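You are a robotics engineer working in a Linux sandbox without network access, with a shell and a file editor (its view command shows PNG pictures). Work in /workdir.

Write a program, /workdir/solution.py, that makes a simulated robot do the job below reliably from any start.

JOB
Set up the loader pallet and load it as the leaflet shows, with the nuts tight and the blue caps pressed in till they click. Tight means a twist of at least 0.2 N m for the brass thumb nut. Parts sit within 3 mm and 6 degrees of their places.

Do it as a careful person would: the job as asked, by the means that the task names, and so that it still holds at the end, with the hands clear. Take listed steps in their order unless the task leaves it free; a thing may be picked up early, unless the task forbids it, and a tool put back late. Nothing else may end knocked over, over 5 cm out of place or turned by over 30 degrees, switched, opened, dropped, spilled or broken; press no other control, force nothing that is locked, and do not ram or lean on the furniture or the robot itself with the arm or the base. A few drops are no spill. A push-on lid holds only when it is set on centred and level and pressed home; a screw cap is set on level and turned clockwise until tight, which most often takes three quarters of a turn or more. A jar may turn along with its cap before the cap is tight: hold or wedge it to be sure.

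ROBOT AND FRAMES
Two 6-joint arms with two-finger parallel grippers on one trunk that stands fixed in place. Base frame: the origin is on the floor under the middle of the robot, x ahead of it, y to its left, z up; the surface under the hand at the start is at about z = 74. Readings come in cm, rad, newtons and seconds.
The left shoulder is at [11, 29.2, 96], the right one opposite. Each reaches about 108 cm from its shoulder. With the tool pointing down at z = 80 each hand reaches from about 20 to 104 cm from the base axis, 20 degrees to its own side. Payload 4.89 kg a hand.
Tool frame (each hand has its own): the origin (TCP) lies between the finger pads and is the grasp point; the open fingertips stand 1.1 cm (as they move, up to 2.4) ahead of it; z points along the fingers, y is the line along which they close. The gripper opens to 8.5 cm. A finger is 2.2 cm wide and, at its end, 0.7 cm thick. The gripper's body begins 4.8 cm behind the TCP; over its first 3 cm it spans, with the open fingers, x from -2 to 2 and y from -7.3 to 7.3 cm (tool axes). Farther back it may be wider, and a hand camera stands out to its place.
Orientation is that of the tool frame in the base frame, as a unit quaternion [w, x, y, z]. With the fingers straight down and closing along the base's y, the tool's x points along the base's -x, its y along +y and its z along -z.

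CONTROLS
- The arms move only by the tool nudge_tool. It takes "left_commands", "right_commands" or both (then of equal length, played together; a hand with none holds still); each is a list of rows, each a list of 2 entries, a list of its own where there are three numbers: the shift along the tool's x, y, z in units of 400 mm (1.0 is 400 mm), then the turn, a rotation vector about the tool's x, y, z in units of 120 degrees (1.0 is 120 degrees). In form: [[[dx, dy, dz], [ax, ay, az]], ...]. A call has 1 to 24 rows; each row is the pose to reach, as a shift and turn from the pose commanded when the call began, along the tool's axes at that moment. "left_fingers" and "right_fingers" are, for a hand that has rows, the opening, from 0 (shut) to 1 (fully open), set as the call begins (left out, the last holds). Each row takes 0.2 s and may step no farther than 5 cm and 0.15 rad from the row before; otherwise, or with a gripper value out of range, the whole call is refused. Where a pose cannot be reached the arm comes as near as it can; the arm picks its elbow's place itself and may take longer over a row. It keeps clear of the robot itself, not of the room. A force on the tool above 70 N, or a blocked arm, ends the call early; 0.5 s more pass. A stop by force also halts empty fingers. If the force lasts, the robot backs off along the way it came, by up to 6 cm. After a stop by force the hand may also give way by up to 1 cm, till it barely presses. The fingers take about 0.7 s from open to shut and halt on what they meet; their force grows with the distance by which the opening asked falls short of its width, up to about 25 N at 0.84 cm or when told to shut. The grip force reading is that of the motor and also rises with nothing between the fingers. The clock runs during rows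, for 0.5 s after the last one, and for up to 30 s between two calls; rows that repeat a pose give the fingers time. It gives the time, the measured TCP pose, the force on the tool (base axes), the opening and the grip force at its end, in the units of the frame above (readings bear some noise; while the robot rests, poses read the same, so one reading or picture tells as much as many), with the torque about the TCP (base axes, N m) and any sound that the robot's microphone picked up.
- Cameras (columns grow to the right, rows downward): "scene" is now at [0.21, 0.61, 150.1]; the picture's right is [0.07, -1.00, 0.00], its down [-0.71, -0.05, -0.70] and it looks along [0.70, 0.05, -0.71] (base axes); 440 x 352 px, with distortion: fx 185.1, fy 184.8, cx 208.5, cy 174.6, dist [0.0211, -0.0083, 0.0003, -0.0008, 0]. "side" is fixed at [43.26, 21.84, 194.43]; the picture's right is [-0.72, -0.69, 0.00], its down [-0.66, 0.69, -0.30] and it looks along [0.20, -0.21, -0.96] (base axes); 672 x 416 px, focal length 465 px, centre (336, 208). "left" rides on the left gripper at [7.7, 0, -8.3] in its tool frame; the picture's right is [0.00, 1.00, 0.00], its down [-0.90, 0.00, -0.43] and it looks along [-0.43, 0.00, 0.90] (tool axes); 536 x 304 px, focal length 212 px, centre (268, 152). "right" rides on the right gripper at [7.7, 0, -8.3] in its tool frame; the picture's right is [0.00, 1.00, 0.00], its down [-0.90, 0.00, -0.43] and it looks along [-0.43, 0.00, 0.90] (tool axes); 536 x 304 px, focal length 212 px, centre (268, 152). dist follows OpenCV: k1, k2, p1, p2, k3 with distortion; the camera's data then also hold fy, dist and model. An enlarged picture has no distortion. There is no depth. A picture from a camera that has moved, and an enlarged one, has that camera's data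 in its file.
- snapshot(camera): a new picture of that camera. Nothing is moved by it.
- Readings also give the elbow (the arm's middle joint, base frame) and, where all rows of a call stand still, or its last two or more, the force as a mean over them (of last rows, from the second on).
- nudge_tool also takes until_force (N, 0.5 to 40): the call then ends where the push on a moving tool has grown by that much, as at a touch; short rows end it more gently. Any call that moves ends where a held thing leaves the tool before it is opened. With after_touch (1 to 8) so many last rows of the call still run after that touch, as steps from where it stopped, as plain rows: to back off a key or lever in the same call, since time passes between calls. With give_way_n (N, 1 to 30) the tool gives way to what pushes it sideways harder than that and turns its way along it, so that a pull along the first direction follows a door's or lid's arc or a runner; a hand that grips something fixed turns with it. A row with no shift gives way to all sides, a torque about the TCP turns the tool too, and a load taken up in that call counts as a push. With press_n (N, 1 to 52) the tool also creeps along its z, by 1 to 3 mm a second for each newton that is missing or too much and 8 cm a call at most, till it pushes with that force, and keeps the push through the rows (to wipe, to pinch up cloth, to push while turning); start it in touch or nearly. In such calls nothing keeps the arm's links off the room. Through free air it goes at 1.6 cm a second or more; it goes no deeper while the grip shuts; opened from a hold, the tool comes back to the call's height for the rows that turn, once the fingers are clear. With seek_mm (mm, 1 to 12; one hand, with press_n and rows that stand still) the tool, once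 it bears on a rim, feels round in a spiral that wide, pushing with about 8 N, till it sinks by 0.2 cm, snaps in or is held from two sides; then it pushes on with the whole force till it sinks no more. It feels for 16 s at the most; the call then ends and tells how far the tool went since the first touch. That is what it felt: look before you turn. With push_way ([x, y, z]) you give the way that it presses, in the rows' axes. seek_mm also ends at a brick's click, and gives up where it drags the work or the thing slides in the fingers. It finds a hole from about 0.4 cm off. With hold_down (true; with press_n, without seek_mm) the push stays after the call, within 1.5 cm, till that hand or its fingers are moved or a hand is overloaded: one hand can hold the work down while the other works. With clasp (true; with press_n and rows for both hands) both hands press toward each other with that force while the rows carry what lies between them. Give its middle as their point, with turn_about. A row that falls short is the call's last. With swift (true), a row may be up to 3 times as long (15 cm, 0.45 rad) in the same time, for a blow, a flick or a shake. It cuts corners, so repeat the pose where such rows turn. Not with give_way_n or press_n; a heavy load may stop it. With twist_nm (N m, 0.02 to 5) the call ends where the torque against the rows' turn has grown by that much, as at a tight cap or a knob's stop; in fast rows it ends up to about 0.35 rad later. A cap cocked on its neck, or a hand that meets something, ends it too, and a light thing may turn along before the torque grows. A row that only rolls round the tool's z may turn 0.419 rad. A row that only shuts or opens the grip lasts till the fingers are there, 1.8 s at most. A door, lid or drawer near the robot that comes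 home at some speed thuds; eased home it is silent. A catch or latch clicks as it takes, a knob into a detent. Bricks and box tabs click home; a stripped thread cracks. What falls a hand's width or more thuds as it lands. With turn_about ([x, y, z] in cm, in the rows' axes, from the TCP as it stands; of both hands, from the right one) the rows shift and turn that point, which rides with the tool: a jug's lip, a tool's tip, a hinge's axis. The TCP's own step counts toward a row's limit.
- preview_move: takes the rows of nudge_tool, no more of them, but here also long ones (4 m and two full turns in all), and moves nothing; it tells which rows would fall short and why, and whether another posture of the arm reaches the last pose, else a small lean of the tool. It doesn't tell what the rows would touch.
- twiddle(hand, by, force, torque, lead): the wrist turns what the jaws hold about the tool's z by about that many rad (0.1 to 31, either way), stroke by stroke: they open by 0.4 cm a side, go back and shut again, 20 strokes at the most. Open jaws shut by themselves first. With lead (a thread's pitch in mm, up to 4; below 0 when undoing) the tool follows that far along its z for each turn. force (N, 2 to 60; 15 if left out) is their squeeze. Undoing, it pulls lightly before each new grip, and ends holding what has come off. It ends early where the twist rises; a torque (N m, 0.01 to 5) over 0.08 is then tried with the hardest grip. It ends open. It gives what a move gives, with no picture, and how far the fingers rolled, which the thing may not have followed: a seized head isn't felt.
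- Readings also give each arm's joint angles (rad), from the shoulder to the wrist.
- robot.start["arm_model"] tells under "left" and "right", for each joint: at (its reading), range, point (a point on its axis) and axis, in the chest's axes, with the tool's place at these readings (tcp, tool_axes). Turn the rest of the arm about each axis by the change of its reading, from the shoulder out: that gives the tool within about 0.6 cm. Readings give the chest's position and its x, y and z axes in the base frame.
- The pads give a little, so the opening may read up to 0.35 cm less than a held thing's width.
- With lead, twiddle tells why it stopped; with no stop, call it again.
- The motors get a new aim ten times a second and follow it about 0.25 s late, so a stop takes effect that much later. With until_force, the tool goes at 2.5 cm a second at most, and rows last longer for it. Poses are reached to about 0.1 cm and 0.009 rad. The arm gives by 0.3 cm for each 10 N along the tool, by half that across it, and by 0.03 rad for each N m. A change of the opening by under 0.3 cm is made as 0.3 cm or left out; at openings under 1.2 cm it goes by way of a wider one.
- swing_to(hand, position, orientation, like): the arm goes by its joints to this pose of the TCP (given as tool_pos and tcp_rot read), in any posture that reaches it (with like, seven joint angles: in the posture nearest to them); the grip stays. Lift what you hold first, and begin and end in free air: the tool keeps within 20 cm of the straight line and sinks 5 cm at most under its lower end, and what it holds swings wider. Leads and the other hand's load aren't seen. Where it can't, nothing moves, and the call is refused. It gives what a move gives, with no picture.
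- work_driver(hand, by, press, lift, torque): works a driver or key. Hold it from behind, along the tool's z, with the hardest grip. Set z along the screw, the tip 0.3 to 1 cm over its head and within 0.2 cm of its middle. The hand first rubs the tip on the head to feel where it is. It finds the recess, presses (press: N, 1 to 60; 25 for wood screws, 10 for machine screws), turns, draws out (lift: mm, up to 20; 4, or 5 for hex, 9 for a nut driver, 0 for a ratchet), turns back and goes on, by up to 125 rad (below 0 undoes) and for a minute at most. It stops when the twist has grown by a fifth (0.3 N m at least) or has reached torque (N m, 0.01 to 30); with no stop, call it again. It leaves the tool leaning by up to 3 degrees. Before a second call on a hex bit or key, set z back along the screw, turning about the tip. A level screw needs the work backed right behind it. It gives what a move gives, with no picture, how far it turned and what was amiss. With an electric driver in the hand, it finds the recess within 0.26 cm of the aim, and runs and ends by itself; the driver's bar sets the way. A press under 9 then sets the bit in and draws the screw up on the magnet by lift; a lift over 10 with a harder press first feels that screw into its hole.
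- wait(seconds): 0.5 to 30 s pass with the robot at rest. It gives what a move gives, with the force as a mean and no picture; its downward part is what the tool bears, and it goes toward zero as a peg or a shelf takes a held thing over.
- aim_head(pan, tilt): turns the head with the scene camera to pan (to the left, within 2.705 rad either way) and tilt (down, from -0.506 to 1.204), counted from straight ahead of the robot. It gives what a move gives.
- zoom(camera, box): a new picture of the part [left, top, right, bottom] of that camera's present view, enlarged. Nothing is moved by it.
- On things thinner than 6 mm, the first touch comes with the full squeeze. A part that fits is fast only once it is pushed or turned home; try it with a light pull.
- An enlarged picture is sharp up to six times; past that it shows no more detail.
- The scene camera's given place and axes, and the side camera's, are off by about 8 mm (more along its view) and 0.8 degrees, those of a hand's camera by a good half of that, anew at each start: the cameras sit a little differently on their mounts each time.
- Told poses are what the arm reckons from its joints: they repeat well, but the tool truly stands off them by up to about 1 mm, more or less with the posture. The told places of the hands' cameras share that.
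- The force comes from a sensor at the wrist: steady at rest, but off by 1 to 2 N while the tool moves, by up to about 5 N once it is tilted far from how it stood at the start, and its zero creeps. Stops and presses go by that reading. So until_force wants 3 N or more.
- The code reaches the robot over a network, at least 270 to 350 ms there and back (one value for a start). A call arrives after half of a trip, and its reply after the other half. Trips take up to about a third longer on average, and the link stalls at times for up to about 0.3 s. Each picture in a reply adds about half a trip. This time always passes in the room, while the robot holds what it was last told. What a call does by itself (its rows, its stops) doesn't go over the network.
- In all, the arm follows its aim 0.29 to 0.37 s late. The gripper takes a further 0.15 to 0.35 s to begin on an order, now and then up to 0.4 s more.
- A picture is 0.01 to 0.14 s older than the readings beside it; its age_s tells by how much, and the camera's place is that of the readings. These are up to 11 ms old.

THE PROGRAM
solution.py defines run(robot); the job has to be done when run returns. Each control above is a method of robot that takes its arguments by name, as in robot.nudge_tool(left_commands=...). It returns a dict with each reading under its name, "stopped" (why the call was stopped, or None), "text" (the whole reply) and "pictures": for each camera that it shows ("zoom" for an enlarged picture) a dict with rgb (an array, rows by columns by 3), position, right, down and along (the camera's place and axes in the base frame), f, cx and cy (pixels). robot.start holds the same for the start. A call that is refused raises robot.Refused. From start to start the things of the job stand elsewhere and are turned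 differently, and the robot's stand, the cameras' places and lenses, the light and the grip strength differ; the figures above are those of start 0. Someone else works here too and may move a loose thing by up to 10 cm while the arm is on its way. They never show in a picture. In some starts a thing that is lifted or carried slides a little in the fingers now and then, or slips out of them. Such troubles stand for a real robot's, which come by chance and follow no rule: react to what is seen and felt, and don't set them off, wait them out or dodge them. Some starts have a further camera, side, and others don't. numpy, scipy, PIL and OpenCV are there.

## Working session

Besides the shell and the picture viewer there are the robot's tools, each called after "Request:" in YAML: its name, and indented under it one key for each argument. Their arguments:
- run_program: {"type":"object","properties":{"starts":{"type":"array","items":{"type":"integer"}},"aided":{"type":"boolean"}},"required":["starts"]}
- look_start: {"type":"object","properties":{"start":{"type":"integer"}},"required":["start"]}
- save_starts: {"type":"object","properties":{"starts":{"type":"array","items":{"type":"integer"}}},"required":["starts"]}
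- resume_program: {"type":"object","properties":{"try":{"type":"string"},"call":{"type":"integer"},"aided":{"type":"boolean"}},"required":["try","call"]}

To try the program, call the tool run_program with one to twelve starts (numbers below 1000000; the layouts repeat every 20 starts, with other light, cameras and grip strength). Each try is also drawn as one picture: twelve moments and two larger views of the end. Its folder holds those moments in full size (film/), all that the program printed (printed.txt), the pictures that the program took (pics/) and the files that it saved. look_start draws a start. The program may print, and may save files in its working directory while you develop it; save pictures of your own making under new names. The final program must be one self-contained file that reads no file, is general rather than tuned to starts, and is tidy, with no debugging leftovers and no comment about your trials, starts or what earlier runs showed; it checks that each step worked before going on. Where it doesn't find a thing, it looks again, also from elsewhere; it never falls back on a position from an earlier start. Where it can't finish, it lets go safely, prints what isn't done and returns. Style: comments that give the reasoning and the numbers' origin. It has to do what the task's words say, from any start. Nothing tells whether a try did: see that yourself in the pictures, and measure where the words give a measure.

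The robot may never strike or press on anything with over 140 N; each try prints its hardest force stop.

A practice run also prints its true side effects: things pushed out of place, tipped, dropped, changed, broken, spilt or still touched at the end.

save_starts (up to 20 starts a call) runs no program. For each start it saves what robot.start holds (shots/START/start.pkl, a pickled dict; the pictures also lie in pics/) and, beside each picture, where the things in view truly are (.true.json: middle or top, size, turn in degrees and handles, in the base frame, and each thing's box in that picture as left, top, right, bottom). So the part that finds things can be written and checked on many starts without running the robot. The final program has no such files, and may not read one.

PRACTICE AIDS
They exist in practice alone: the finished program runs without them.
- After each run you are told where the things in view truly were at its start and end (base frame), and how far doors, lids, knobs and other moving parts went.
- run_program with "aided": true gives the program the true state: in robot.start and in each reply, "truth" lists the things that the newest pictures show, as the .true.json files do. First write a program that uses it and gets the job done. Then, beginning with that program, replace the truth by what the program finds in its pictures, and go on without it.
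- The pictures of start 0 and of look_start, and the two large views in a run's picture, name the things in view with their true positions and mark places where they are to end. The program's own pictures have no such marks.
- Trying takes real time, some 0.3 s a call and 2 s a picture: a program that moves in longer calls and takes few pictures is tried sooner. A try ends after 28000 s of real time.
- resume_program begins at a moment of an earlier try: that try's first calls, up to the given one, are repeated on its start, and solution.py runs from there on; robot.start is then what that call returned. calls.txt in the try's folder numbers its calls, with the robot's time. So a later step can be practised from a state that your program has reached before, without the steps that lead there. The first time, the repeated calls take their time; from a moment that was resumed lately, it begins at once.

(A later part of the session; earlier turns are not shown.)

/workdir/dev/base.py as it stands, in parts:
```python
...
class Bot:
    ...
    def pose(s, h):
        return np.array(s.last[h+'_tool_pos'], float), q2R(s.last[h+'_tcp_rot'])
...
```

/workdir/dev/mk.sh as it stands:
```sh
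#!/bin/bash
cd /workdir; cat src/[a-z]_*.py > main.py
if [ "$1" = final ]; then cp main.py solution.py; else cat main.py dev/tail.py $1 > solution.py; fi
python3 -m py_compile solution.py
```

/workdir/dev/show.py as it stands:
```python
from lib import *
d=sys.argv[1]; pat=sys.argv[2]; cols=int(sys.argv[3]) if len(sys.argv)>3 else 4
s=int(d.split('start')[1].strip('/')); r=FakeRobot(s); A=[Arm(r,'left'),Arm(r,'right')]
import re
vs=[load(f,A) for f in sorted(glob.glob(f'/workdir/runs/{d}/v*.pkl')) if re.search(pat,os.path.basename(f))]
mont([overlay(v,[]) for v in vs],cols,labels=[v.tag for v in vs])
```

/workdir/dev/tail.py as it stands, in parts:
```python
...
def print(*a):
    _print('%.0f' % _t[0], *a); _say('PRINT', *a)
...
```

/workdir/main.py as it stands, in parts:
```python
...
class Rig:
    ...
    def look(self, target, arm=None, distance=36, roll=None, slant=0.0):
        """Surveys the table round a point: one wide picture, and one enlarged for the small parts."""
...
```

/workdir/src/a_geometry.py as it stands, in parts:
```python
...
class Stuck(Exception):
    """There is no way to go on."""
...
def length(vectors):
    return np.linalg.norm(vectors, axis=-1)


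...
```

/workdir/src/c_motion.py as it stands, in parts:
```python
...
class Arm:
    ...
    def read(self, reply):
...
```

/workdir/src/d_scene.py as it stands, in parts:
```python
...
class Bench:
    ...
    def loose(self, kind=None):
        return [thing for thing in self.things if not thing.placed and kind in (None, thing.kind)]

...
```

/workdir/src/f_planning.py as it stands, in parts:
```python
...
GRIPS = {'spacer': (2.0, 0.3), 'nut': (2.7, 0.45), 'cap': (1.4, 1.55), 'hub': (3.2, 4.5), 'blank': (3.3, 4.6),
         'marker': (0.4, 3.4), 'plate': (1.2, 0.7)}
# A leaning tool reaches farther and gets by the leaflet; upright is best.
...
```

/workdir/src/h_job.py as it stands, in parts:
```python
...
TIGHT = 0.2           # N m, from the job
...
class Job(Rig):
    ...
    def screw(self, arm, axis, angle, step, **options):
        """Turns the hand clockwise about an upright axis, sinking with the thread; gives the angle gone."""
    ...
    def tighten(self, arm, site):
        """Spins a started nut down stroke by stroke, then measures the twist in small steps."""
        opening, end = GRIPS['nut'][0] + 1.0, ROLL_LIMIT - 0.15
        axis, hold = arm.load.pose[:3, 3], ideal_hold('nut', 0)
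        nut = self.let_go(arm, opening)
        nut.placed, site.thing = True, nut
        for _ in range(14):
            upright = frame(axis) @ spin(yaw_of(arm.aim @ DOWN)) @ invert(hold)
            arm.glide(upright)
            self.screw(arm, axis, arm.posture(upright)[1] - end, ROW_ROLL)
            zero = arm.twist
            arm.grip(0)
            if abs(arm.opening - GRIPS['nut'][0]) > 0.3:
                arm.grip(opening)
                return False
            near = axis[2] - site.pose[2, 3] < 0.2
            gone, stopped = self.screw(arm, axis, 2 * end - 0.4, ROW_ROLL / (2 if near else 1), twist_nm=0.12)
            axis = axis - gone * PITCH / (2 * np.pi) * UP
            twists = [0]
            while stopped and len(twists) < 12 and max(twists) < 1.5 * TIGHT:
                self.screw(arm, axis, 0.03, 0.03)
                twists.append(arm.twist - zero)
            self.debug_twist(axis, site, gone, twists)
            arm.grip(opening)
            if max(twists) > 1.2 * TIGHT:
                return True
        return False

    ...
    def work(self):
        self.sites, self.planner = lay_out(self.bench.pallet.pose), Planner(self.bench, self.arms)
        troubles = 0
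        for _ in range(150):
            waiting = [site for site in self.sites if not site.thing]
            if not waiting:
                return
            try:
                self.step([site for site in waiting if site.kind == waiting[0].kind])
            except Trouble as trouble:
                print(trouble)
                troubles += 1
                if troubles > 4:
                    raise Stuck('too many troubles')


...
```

View /workdir/runs/014_start3/film.png

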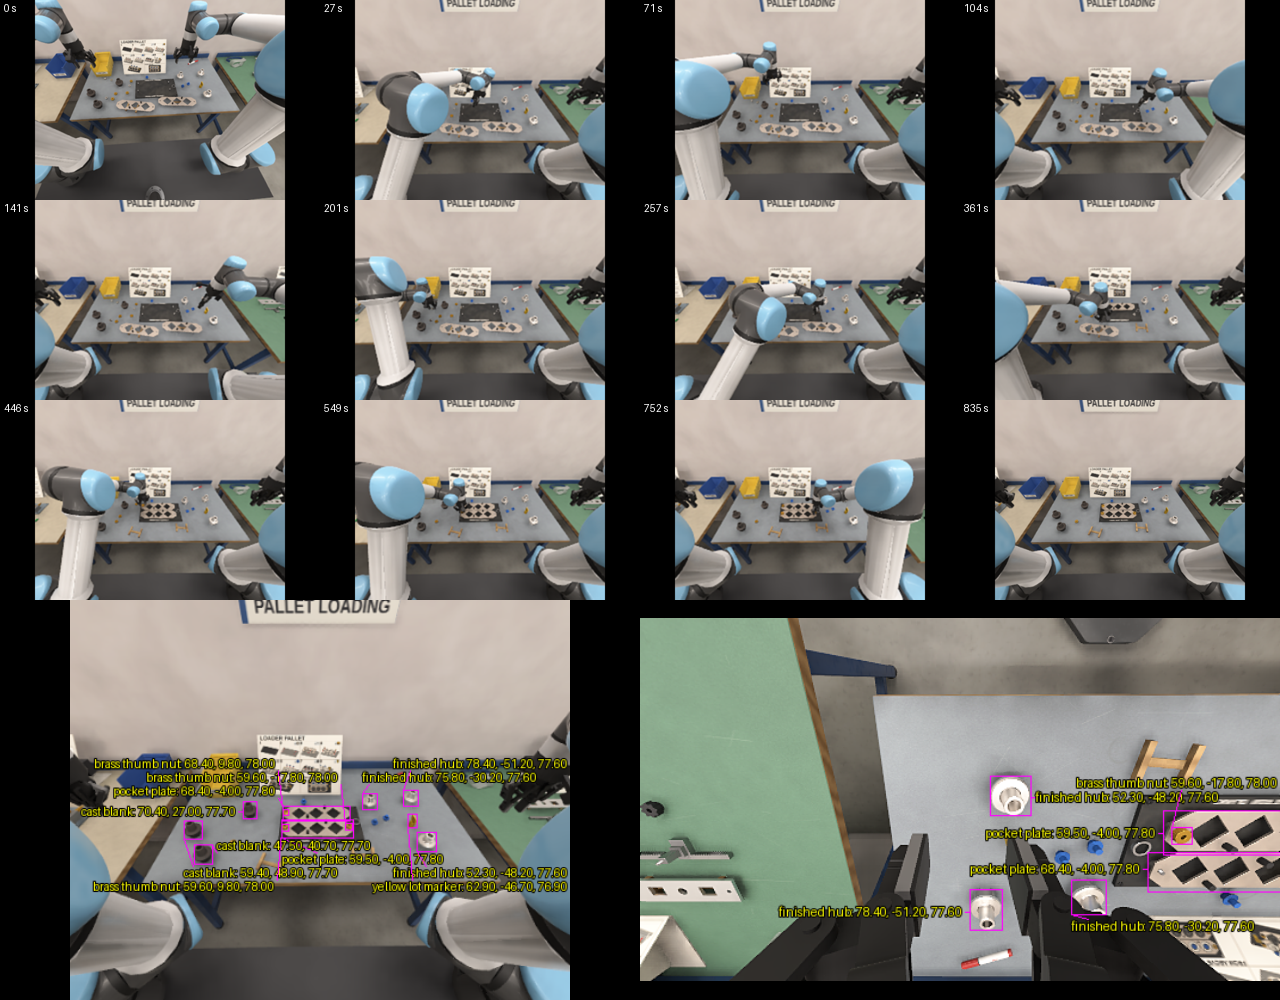

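```bash
cd /workdir && sed -n '28,58p;376,389p' runs/014_start3/moves.txt | cut -c1-250; ls -l --time-style=full-iso runs/013_start{1,2,5,6,7}/calls.txt runs/013_start{1,2,5,6,7}/solution.py | cut -c30-
```

```text
   # STEP spacer view 39 cpu 53
151.2 r follow<travel<park rows 17 op None  -> [41.94, -56.06, 107.93] err [-0.06, -0.06, -0.07] roll 0.73 F [0.0, -0.2, -0.3] Mz 0.01 w 8.50  
155.3 l follow<travel<hover rows 11 op 3.8  -> [76.2, 35.67, 85.21] err [-0.12, -0.01, -0.06] roll -0.63 F [0.1, 0.8, -1.1] Mz 0.00 w 3.80  
   # PICK spacer left cost 0.00 [76.32 35.7  74.  ] shift [ 0.    0.02 -0.  ] seen True kept True bbbccchhhmnnnnppssss
161.2 l feel<pick<step rows 18 op None {'until_force': 4.0} -> [76.29, 35.75, 76.74] err [-0.03, 0.05, 0.02] roll -0.63 F [0.1, 0.4, -0.7] Mz 0.02 w 3.80  
163.3 l grip<pick<step rows 2 op 0  -> [76.29, 35.75, 76.74] err [-0.03, 0.05, 0.02] roll -0.63 F [0.1, 0.5, -0.9] Mz 0.01 w 0.00  
165.3 l grip<pick<step rows 2 op 3.8  -> [76.29, 35.75, 76.73] err [-0.03, 0.05, 0.01] roll -0.63 F [0.2, 0.6, -0.7] Mz 0.01 w 3.80  
   # PRINT the fingers missed a spacer
   # STEP spacer view 40 cpu 55
167.6 l follow<travel<look rows 7 op 8.5  -> [81.0, 32.95, 94.33] err [-0.04, -0.02, -0.06] roll -0.54 F [-0.1, 1.0, -1.7] Mz 0.02 w 8.50  
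   # STEP spacer view 42 cpu 58
174.1 l follow<travel<hover rows 5 op 3.8  -> [67.95, 17.91, 85.34] err [-0.02, -0.03, 0.07] roll -0.61 F [1.5, 0.7, -0.5] Mz 0.00 w 3.84  
   # PICK spacer left cost 0.00 [67.96 17.87 74.  ] shift [-0.01 -0.06 -0.  ] seen True kept True bbbccchhhmnnnnppssss
180.1 l feel<pick<step rows 18 op None {'until_force': 4.0} -> [67.96, 17.83, 76.79] err [0.0, -0.04, 0.07] roll -0.61 F [0.4, 0.7, -0.8] Mz 0.03 w 3.84  
182.9 l grip<pick<step rows 2 op 0  -> [67.97, 17.83, 76.72] err [0.01, -0.04, -0.0] roll -0.61 F [0.6, 0.2, -0.4] Mz 0.00 w 2.00  
184.4 l follow<rise<pick rows 3 op None  -> [67.99, 17.84, 79.72] err [0.03, -0.03, -0.0] roll -0.62 F [0.5, 0.4, -2.1] Mz -0.01 w 2.00  
   # STEP spacer view 43 cpu 60
186.6 l follow<travel<hover rows 5 op None  -> [68.49, 9.64, 85.7] err [0.06, -0.13, -0.02] roll -0.24 F [0.7, 1.1, -1.4] Mz 0.01 w 0.00 stopped in row 5 (left hand): the held thing left the tool; the commanded pose is now the measured one heard: thu
   # PRINT the left arm was stopped: stopped in row 5 (left hand): the held thing left the tool; the commanded pose is now the measured one
   # STEP spacer view 43 cpu 60
   # PRINT a spacer has left the fingers
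   # STEP spacer view 43 cpu 60
188.2 l follow<travel<look rows 3 op 8.5  -> [73.16, 6.91, 94.39] err [-0.03, -0.02, 0.0] roll -0.20 F [0.5, 0.5, -2.2] Mz -0.01 w 8.50  
   # STEP spacer view 45 cpu 62
194.8 l follow<travel<hover rows 8 op 3.8  -> [68.13, 38.49, 85.25] err [-0.02, 0.09, -0.02] roll -0.16 F [-0.4, 0.1, -1.2] Mz 0.00 w 3.84  
   # PICK spacer left cost 0.00 [68.11 38.46 74.  ] shift [-0.04  0.06 -0.  ] seen True kept True bbbccchhhmnnnnppssss
200.7 l feel<pick<step rows 18 op None {'until_force': 4.0} -> [68.09, 38.42, 76.76] err [-0.02, -0.04, 0.04] roll -0.15 F [0.3, 0.4, -0.3] Mz 0.01 w 3.84  
202.6 l grip<pick<step rows 2 op 0  -> [68.1, 38.42, 76.78] err [-0.01, -0.04, 0.06] roll -0.15 F [0.2, 0.6, -0.1] Mz 0.01 w 2.00  
204.1 l follow<rise<pick rows 3 op None  -> [68.1, 38.42, 79.76] err [-0.01, -0.04, 0.04] roll -0.15 F [-0.1, 0.2, -1.1] Mz -0.01 w 2.00  
   # STEP spacer view 46 cpu 64
207.2 l follow<travel<hover rows 10 op None  -> [59.4, 9.75, 85.71] err [-0.17, -0.07, -0.07] roll -0.21 F [0.2, 0.9, -1.0] Mz 0.00 w 2.00  
818.2 r follow<travel<park rows 11 op None  -> [42.0, -55.99, 108.05] err [0.0, 0.01, 0.05] roll 0.73 F [0.2, -0.2, 0.0] Mz 0.01 w 3.68  
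821.1 l follow<travel<hover rows 9 op 4.5  -> [53.57, 31.21, 85.03] err [-0.09, 0.12, -0.14] roll -0.84 F [-0.4, 0.9, -1.1] Mz -0.03 w 4.48  
   # PICK nut left cost 0.00 [53.68 31.02 74.  ] shift [ 0.02 -0.06 -0.  ] seen True kept True bbbccchhhmn
826.7 l feel<pick<step rows 17 op None {'until_force': 4.0} -> [53.65, 31.08, 76.83] err [-0.03, 0.06, -0.0] roll -0.79 F [-0.5, 0.5, -0.4] Mz -0.03 w 4.48  
828.6 l grip<pick<step rows 2 op 0  -> [53.65, 31.08, 76.83] err [-0.03, 0.06, -0.0] roll -0.79 F [-0.2, 0.7, -0.6] Mz -0.03 w 2.68  
830.1 l follow<rise<pick rows 3 op None  -> [53.68, 31.1, 79.84] err [0.0, 0.08, 0.01] roll -0.79 F [-0.2, 0.7, -1.4] Mz -0.07 w 2.68  
   # STEP nut view 74 cpu 87
832.1 l follow<travel<hover rows 15 op None  -> [55.87, 23.74, 85.82] err [-12.42, 41.54, -0.01] roll -0.53 F [-0.1, 0.6, -0.7] Mz -0.04 w 0.00 stopped in row 5 (left hand): the held thing left the tool; the commanded pose is now the measured one hea
   # PRINT the left arm was stopped: stopped in row 5 (left hand): the held thing left the tool; the commanded pose is now the measured one
   # STEP nut view 74 cpu 87
   # PRINT a nut has left the fingers
   # PRINT gave up: too many troubles
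835.1 l follow<travel<park rows 10 op None  -> [41.93, 55.98, 108.06] err [-0.07, -0.02, 0.06] roll -0.73 F [-0.5, -0.5, -0.9] Mz -0.05 w 0.00  
   # PRINT not done: ['nut', 'hub', 'hub', 'hub', 'cap', 'cap', 'cap', 'blank', 'blank', 'blank', 'marker']
2 1970-01-01 00:00:00.000000000 +0000 runs/013_start1/calls.txt
4 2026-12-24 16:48:59.626815332 +0000 runs/013_start1/solution.py
5 1970-01-01 00:00:00.000000000 +0000 runs/013_start2/calls.txt
4 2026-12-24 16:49:02.876112346 +0000 runs/013_start2/solution.py
5 1970-01-01 00:00:00.000000000 +0000 runs/013_start5/calls.txt
4 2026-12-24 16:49:33.298578127 +0000 runs/013_start5/solution.py
2 1970-01-01 00:00:00.000000000 +0000 runs/013_start6/calls.txt
4 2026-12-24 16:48:59.243050174 +0000 runs/013_start6/solution.py
2 1970-01-01 00:00:00.000000000 +0000 runs/013_start7/calls.txt
4 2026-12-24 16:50:08.321090473 +0000 runs/013_start7/solution.py
```

```bash
cd /workdir && sed -n '138,183p;218,226p;283,299p' runs/014_start3/moves.txt | cut -c1-230; cd dev; python3 show.py 014_start3 'v0(46|47|58|59|61|62|65|66|44)' 3
```

```text
   # STEP plate view 60 cpu 76
357.3 r follow<travel<park rows 14 op None  -> [41.99, -55.95, 108.09] err [-0.01, 0.05, 0.09] roll 0.73 F [0.3, 0.1, 0.2] Mz 0.00 w 3.00  
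361.0 l follow<travel<hover rows 13 op 3.0  -> [47.54, 7.33, 86.2] err [-0.1, 0.05, -0.23] roll 0.89 F [0.4, 1.4, -1.5] Mz 0.00 w 3.04  
   # PICK plate left cost 0.05 [45.58 11.61 75.3 ] shift [ 0.05 -0.08 -0.  ] seen True kept True bbbccchhhmnnnnp
367.6 l feel<pick<step rows 16 op None {'until_force': 4.0} -> [47.71, 7.24, 78.37] err [0.04, 0.05, -0.06] roll 0.89 F [-0.1, 0.2, -0.3] Mz 0.01 w 3.04  
369.6 l grip<pick<step rows 2 op 0  -> [47.71, 7.24, 78.38] err [0.04, 0.05, -0.05] roll 0.89 F [-0.1, 0.6, -0.2] Mz 0.01 w 1.28  
371.1 l follow<rise<pick rows 3 op None  -> [47.68, 7.21, 81.33] err [0.01, 0.02, -0.1] roll 0.89 F [0.3, 0.5, -4.0] Mz -0.01 w 1.28  
   # STEP plate view 61 cpu 79
373.9 l follow<travel<hover rows 8 op None  -> [62.4, -8.0, 85.49] err [-0.01, -0.04, -0.09] roll 1.15 F [0.3, 0.8, -3.5] Mz -0.02 w 1.28  
   # HOLD 061_place plate steady [ 0.   -0.01 -0.    0.    0.    0.22] loose [-0.   -0.01 -0.04  0.06  0.16  0.26] [0.82 0.84 0.84]
380.2 l follow<travel<hover rows 23 op None  -> [56.73, -0.01, 85.59] err [-0.01, 0.02, 0.04] roll -2.04 F [0.5, 1.0, -3.0] Mz 0.00 w 1.28  
   # HOLD 062_place plate steady [ 0.01 -0.03  0.    0.    0.   -2.12] loose [-0.03  0.    0.02  0.22  0.71 -2.12] [0.29 0.71 0.82]
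   # SITE 062_place spaced pallet [-0.01 -0.05 -0.   -0.   -0.   -0.04] [0.45 0.37]
384.0 l feel<insert<place rows 8 op None {'until_force': 4.0} -> [56.75, 0.02, 81.68] err [-0.0, 0.08, -0.01] roll -2.09 F [0.6, 0.8, -2.8] Mz -0.02 w 1.28  
387.1 l feel<insert<place rows 11 op None {'until_force': 5.0} -> [56.72, -0.05, 79.7] err [-0.03, 0.01, 0.08] roll -2.09 F [0.6, -0.2, -1.1] Mz -0.01 w 1.28  
   # INSERT plate gap -0.07 F [ 0.6 -0.2 -1.1]
389.0 l grip<let_go<place rows 2 op 3.0  -> [56.72, -0.03, 79.6] err [-0.03, 0.03, -0.02] roll -2.09 F [0.5, 0.5, -0.1] Mz 0.01 w 3.00  
390.5 l follow<rise<place rows 3 op None  -> [56.69, -0.01, 82.61] err [-0.06, 0.05, -0.01] roll -2.09 F [0.4, 0.6, -0.6] Mz -0.03 w 3.00  
392.1 l follow<travel<place rows 3 op None  -> [56.71, -0.01, 87.82] err [-0.05, 0.0, 0.05] roll -2.09 F [0.8, 0.7, -0.7] Mz -0.02 w 3.00  
   # PLACED 063_place plate [-0.08 -0.05 -0.05 -0.13  0.15 -0.05] [0.88 0.99]
   # STEP nut view 64 cpu 80
395.5 l follow<travel<hover rows 5 op 4.5  -> [59.46, 19.41, 85.16] err [-0.03, -0.0, -0.01] roll -2.11 F [0.2, 0.0, -1.2] Mz -0.01 w 4.52  
   # PICK nut left cost 0.00 [59.5  19.39 74.  ] shift [ 0.01 -0.03 -0.  ] seen True kept True bbbccchhhmnnnn
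401.6 l feel<pick<step rows 17 op None {'until_force': 4.0} -> [59.54, 19.4, 76.83] err [0.04, 0.01, -0.0] roll -2.19 F [0.0, 0.8, 0.0] Mz -0.01 w 4.52  
403.6 l grip<pick<step rows 2 op 0  -> [59.53, 19.39, 76.84] err [0.03, 0.0, 0.01] roll -2.19 F [0.1, 0.9, 0.0] Mz -0.01 w 2.68  
405.1 l follow<rise<pick rows 3 op None  -> [59.51, 19.41, 79.8] err [0.01, 0.02, -0.03] roll -2.19 F [0.2, 1.3, -1.6] Mz -0.03 w 2.68  
   # STEP nut view 65 cpu 82
410.7 l follow<travel<hover rows 22 op None  -> [68.39, 9.81, 85.82] err [0.02, 0.02, -0.02] roll 0.54 F [-0.2, 1.1, -1.1] Mz 0.00 w 2.68  
   # HOLD 065_place nut steady [ 0.04 -0.02  0.    0.   -0.    0.  ] loose [ 0.02 -0.02  0.06 -0.02 -0.97  0.  ] [0.5  0.55 0.56]
   # SITE 065_place stud tip [ 0.02 -0.06 -0.    0.   -0.    0.  ] [0.56 1.  ]
414.0 l feel<insert<place rows 9 op None {'until_force': 4.0} -> [68.38, 9.79, 81.5] err [-0.03, 0.03, 0.04] roll 0.54 F [-0.1, 0.9, -1.4] Mz 0.00 w 2.68  
416.0 l feel<insert<place rows 5 op None {'until_force': 5.0} -> [68.36, 9.76, 80.79] err [-0.05, 0.0, 0.2] roll 0.54 F [-0.5, 0.5, 0.0] Mz -0.03 w 2.68 stopped in row 5 (left hand): the force on the tool changed by as much as was
423.1 l press<insert<place rows 5 op None {'press_n': 8, 'push_way': [0.001982600284198706, 0.00025781798050567847, 0.9999980014110036], 'seek_mm': 3} -> [68.34, 9.74, 80.76] err [-0.02, -0.02, -0.03] roll 0.56 F [1.0, 1.3, -0.5] 
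   # INSERT nut gap 0.02 F [ 1.   1.3 -0.5]
428.7 l screw<start_nut<place rows 23 op None  -> [68.44, 9.78, 80.72] err [0.03, 0.05, 0.02] roll -2.65 F [0.0, 3.8, -0.1] Mz 0.00 w 2.68  
429.8 l follow<glide<holds_fast rows 1 op None  -> [68.44, 9.78, 80.72] err [0.0, 0.0, 0.0] roll -2.65 F [-0.1, 1.0, -0.5] Mz -0.04 w 2.68  
431.0 l follow<glide<holds_fast rows 1 op None  -> [68.44, 9.78, 80.72] err [0.0, 0.0, -0.22] roll -2.66 F [0.9, 0.7, -8.4] Mz 0.01 w 2.68  
   # PULL -0.5 [ 0.9  0.7 -8.4]
432.1 l follow<glide<holds_fast rows 1 op None  -> [68.44, 9.77, 80.72] err [0.0, -0.01, 0.0] roll -2.66 F [-1.0, 1.3, -4.3] Mz 0.00 w 2.68  
433.8 l grip<let_go<tighten rows 2 op 3.7  -> [68.44, 9.79, 80.85] err [0.0, 0.01, 0.13] roll -2.66 F [0.0, 0.1, -0.5] Mz -0.02 w 3.68  
434.9 l follow<glide<tighten rows 1 op None  -> [68.39, 9.77, 80.82] err [-0.02, -0.01, 0.11] roll -2.66 F [0.9, 0.2, -0.7] Mz -0.01 w 3.68  
438.6 l screw<tighten<place rows 14 op None  -> [68.44, 9.75, 80.86] err [0.04, -0.03, 0.12] roll 2.75 F [0.4, 0.6, -1.2] Mz -0.01 w 3.68  
440.3 l grip<tighten<place rows 2 op 0  -> [68.43, 9.75, 80.87] err [0.03, -0.03, 0.13] roll 2.75 F [0.4, 0.7, -0.7] Mz -0.01 w 2.72  
443.9 l screw<tighten<place rows 13 op None {'twist_nm': 0.12} -> [68.41, 9.8, 80.74] err [0.01, 0.02, 0.1] roll -2.35 F [0.2, 0.6, -0.4] Mz 0.01 w 2.72  
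   # TWIST h 0.58 gone 5.10 [0]
445.6 l grip<tighten<place rows 2 op 3.7  -> [68.41, 9.8, 80.75] err [0.01, 0.02, 0.11] roll -2.35 F [0.3, 0.8, -0.3] Mz -0.02 w 3.72  
519.4 l screw<tighten<place rows 13 op None {'twist_nm': 0.12} -> [68.39, 9.76, 80.07] err [-0.02, -0.02, 0.01] roll 0.21 F [-0.1, 1.0, -0.3] Mz -0.02 w 2.72  
522.0 l screw<tighten<place rows 13 op None {'twist_nm': 0.12} -> [68.39, 9.77, 80.06] err [-0.02, -0.01, 0.06] roll -1.22 F [0.9, 0.1, -0.1] Mz -0.20 w 2.68 stopped in row 9 (left hand): the torque grew by the amount asked; the c
523.1 l screw<tighten<place rows 1 op None  -> [68.39, 9.77, 80.06] err [0.0, -0.0, 0.0] roll -1.24 F [-1.3, 1.0, 1.0] Mz 0.25 w 2.68  
524.2 l screw<tighten<place rows 1 op None  -> [68.39, 9.77, 80.06] err [0.0, -0.0, 0.0] roll -1.26 F [1.1, 0.1, -0.3] Mz 0.29 w 2.68  
   # TWIST h -0.01 gone 3.97 [0.   0.27 0.31]
525.9 l grip<tighten<place rows 2 op 3.7  -> [68.39, 9.77, 80.06] err [0.0, -0.0, 0.0] roll -1.28 F [-0.1, 0.7, -0.1] Mz -0.02 w 3.68  
527.5 l follow<rise<place rows 3 op None  -> [68.37, 9.77, 83.1] err [-0.02, -0.0, 0.04] roll -1.27 F [0.5, 0.9, -1.6] Mz -0.03 w 3.68  
531.6 l follow<travel<place rows 16 op None  -> [68.4, 9.81, 87.96] err [0.0, -0.01, -0.08] roll 0.55 F [0.0, 0.8, -1.1] Mz -0.03 w 3.68  
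   # PLACED 066_place nut [ 0.   -0.05  0.    0.   -0.   -0.  ] [0.55 1.  ]
642.2 l grip<tighten<place rows 2 op 3.7  -> [59.58, 9.87, 80.18] err [-0.03, 0.04, 0.06] roll -2.35 F [-0.6, 0.1, -0.4] Mz -0.03 w 3.68  
643.3 l follow<glide<tighten rows 1 op None  -> [59.58, 9.87, 80.18] err [-0.02, 0.06, 0.07] roll -2.35 F [-0.8, 0.3, -0.6] Mz -0.02 w 3.68  
646.8 l screw<tighten<place rows 13 op None  -> [59.59, 9.78, 80.16] err [-0.02, -0.04, 0.04] roll 2.75 F [-0.3, 0.5, -0.1] Mz -0.01 w 3.68  
648.5 l grip<tighten<place rows 2 op 0  -> [59.59, 9.77, 80.17] err [-0.02, -0.05, 0.05] roll 2.75 F [-0.6, 0.8, -0.3] Mz 0.00 w 2.68  
652.1 l screw<tighten<place rows 13 op None {'twist_nm': 0.12} -> [59.62, 9.76, 80.12] err [0.02, -0.04, 0.05] roll 0.20 F [0.2, 0.1, -1.0] Mz -0.03 w 2.68  
654.6 l screw<tighten<place rows 13 op None {'twist_nm': 0.12} -> [59.59, 9.74, 80.09] err [-0.01, -0.08, 0.07] roll -1.23 F [0.1, 1.2, -1.3] Mz -0.11 w 2.64 stopped in row 9 (left hand): the torque grew by the amount asked; the c
655.8 l screw<tighten<place rows 1 op None  -> [59.59, 9.74, 80.09] err [0.0, -0.0, 0.0] roll -1.25 F [-0.2, 0.9, -1.1] Mz 0.09 w 2.64  
656.9 l screw<tighten<place rows 1 op None  -> [59.59, 9.74, 80.09] err [0.0, -0.0, 0.0] roll -1.28 F [0.0, 1.4, -0.8] Mz 0.10 w 2.64  
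658.0 l screw<tighten<place rows 1 op None  -> [59.59, 9.74, 80.09] err [0.01, -0.0, 0.0] roll -1.31 F [0.0, 0.7, -0.8] Mz 0.14 w 2.64  
659.1 l screw<tighten<place rows 1 op None  -> [59.59, 9.74, 80.09] err [0.01, -0.0, 0.0] roll -1.34 F [-0.8, 0.5, -0.4] Mz 0.14 w 2.64  
660.2 l screw<tighten<place rows 1 op None  -> [59.59, 9.74, 80.09] err [0.01, -0.0, 0.0] roll -1.37 F [0.3, -0.2, -0.4] Mz 0.16 w 2.68  
661.3 l screw<tighten<place rows 1 op None  -> [59.59, 9.74, 80.09] err [0.01, -0.0, 0.0] roll -1.40 F [0.0, 0.6, -0.3] Mz 0.20 w 2.68  
662.4 l screw<tighten<place rows 1 op None  -> [59.59, 9.74, 80.09] err [0.01, -0.0, 0.0] roll -1.43 F [-0.2, 0.4, 0.2] Mz 0.19 w 2.68  
663.5 l screw<tighten<place rows 1 op None  -> [59.59, 9.74, 80.09] err [0.02, -0.0, 0.0] roll -1.46 F [-0.5, 0.2, -0.1] Mz 0.21 w 2.68  
664.6 l screw<tighten<place rows 1 op None  -> [59.59, 9.74, 80.09] err [0.02, -0.0, 0.01] roll -1.49 F [-0.9, 0.9, -0.9] Mz 0.25 w 2.68  
665.7 l screw<tighten<place rows 1 op None  -> [59.59, 9.74, 80.09] err [0.02, -0.01, 0.01] roll -1.52 F [-1.0, 0.3, -1.0] Mz 0.30 w 2.68  
   # TWIST h -0.00 gone 3.98 [0.   0.1  0.11 0.15 0.15 0.17 0.21 0.2  0.22 0.26 0.31]
```

View /tmp/a.png

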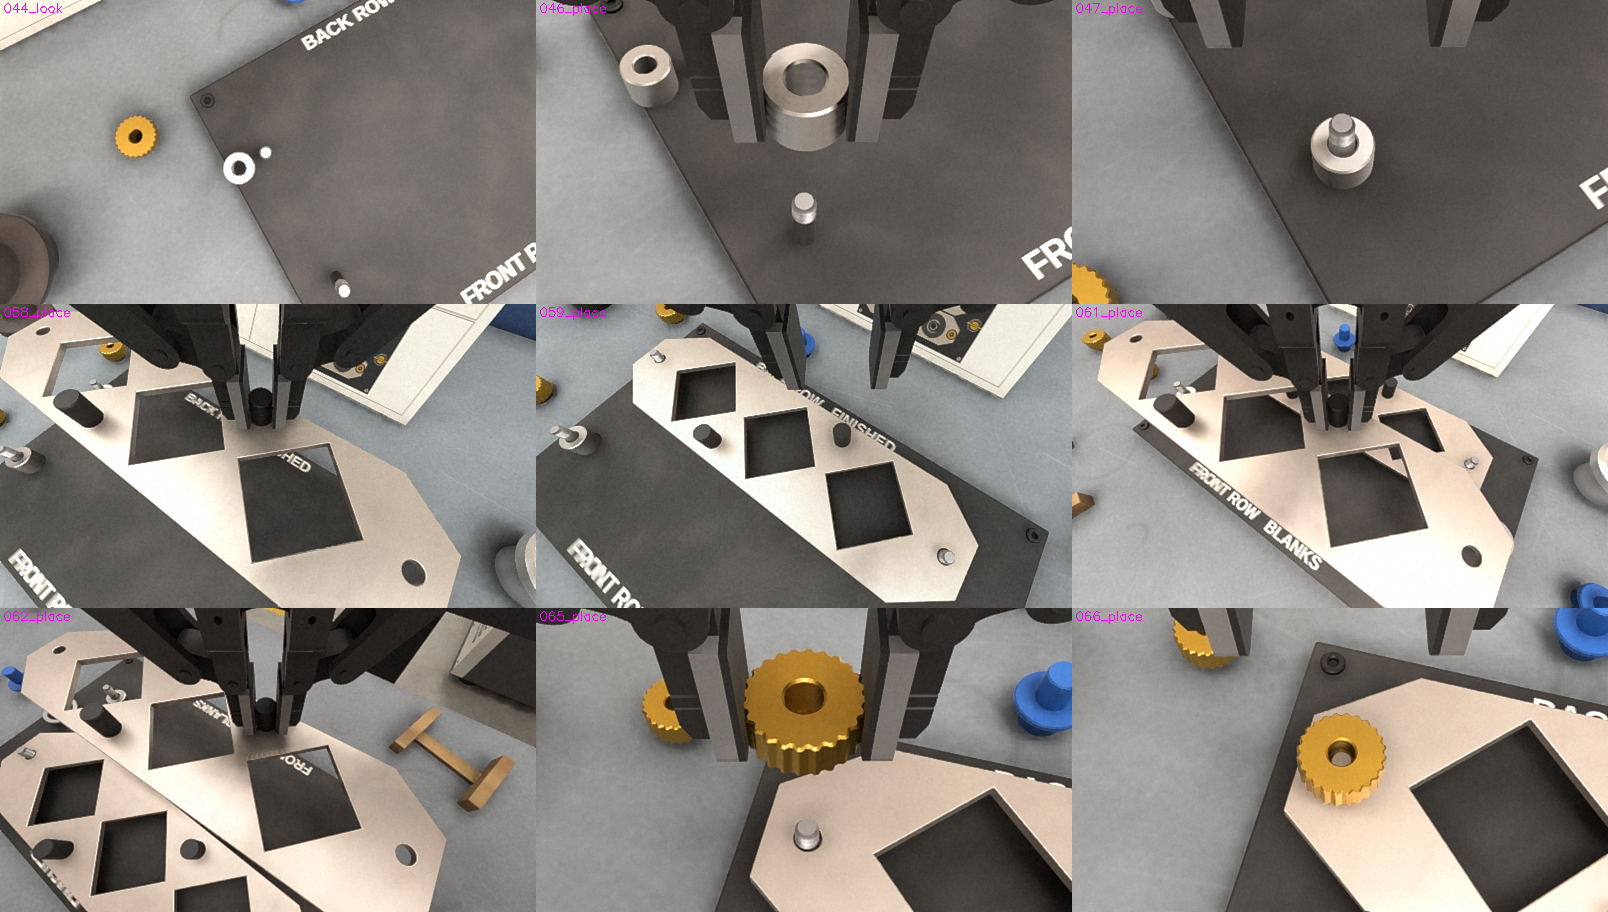

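```bash
cd /workdir && python3 - <<'E'
p='src/f_planning.py'; s=open(p).read()
s=s.replace("'plate': (1.2, 0.7)}","'plate': (1.2, 0.85)}")
open(p,'w').write(s)
p='src/h_job.py'; s=open(p).read()
s=s.replace("if troubles > 4:","if troubles > 16:")
s=s.replace("while stopped and len(twists) < 12 and max(twists) < 1.5 * TIGHT:\n                self.screw(arm, axis, 0.03, 0.03)","while stopped and len(twists) < 16 and max(twists) < 1.5 * TIGHT:\n                self.screw(arm, axis, 0.04, 0.04)")
open(p,'w').write(s)
E
cat > dev/x_skip.py <<'E'
_drops = {}
_ocg = Job.check_grip
def _cg(self, arm):
    kind = arm.held and arm.held.kind
    try: _ocg(self, arm)
    except Trouble:
        _drops.setdefault(kind, []).append(self.hints[-1]); raise
Job.check_grip = _cg
_osearch = Job.search
def _search(self, kind):
    if not _drops.get(kind): return _osearch(self, kind)
    p = _drops[kind].pop()
    print('LOST', kind, p.round(1))
    for roll, slant in ((-1.5, 0.3), (1.5, 0.3)):
        self.look(p, distance=30, roll=roll, slant=slant)
    if self.bench.loose(kind): return
    if kind in ('spacer', 'plate'): raise Stuck('lost')
    site = next(s for s in self.sites if not s.thing)
    site.thing = True
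    if kind == 'hub':
        for c in self.sites:
            if c.kind == 'cap' and length(c.pose[:2, 3] - site.pose[:2, 3]) < 1: c.thing = True
Job.search = _search
E
dev/mk.sh dev/x_skip.py
```

```text
(no output)
```

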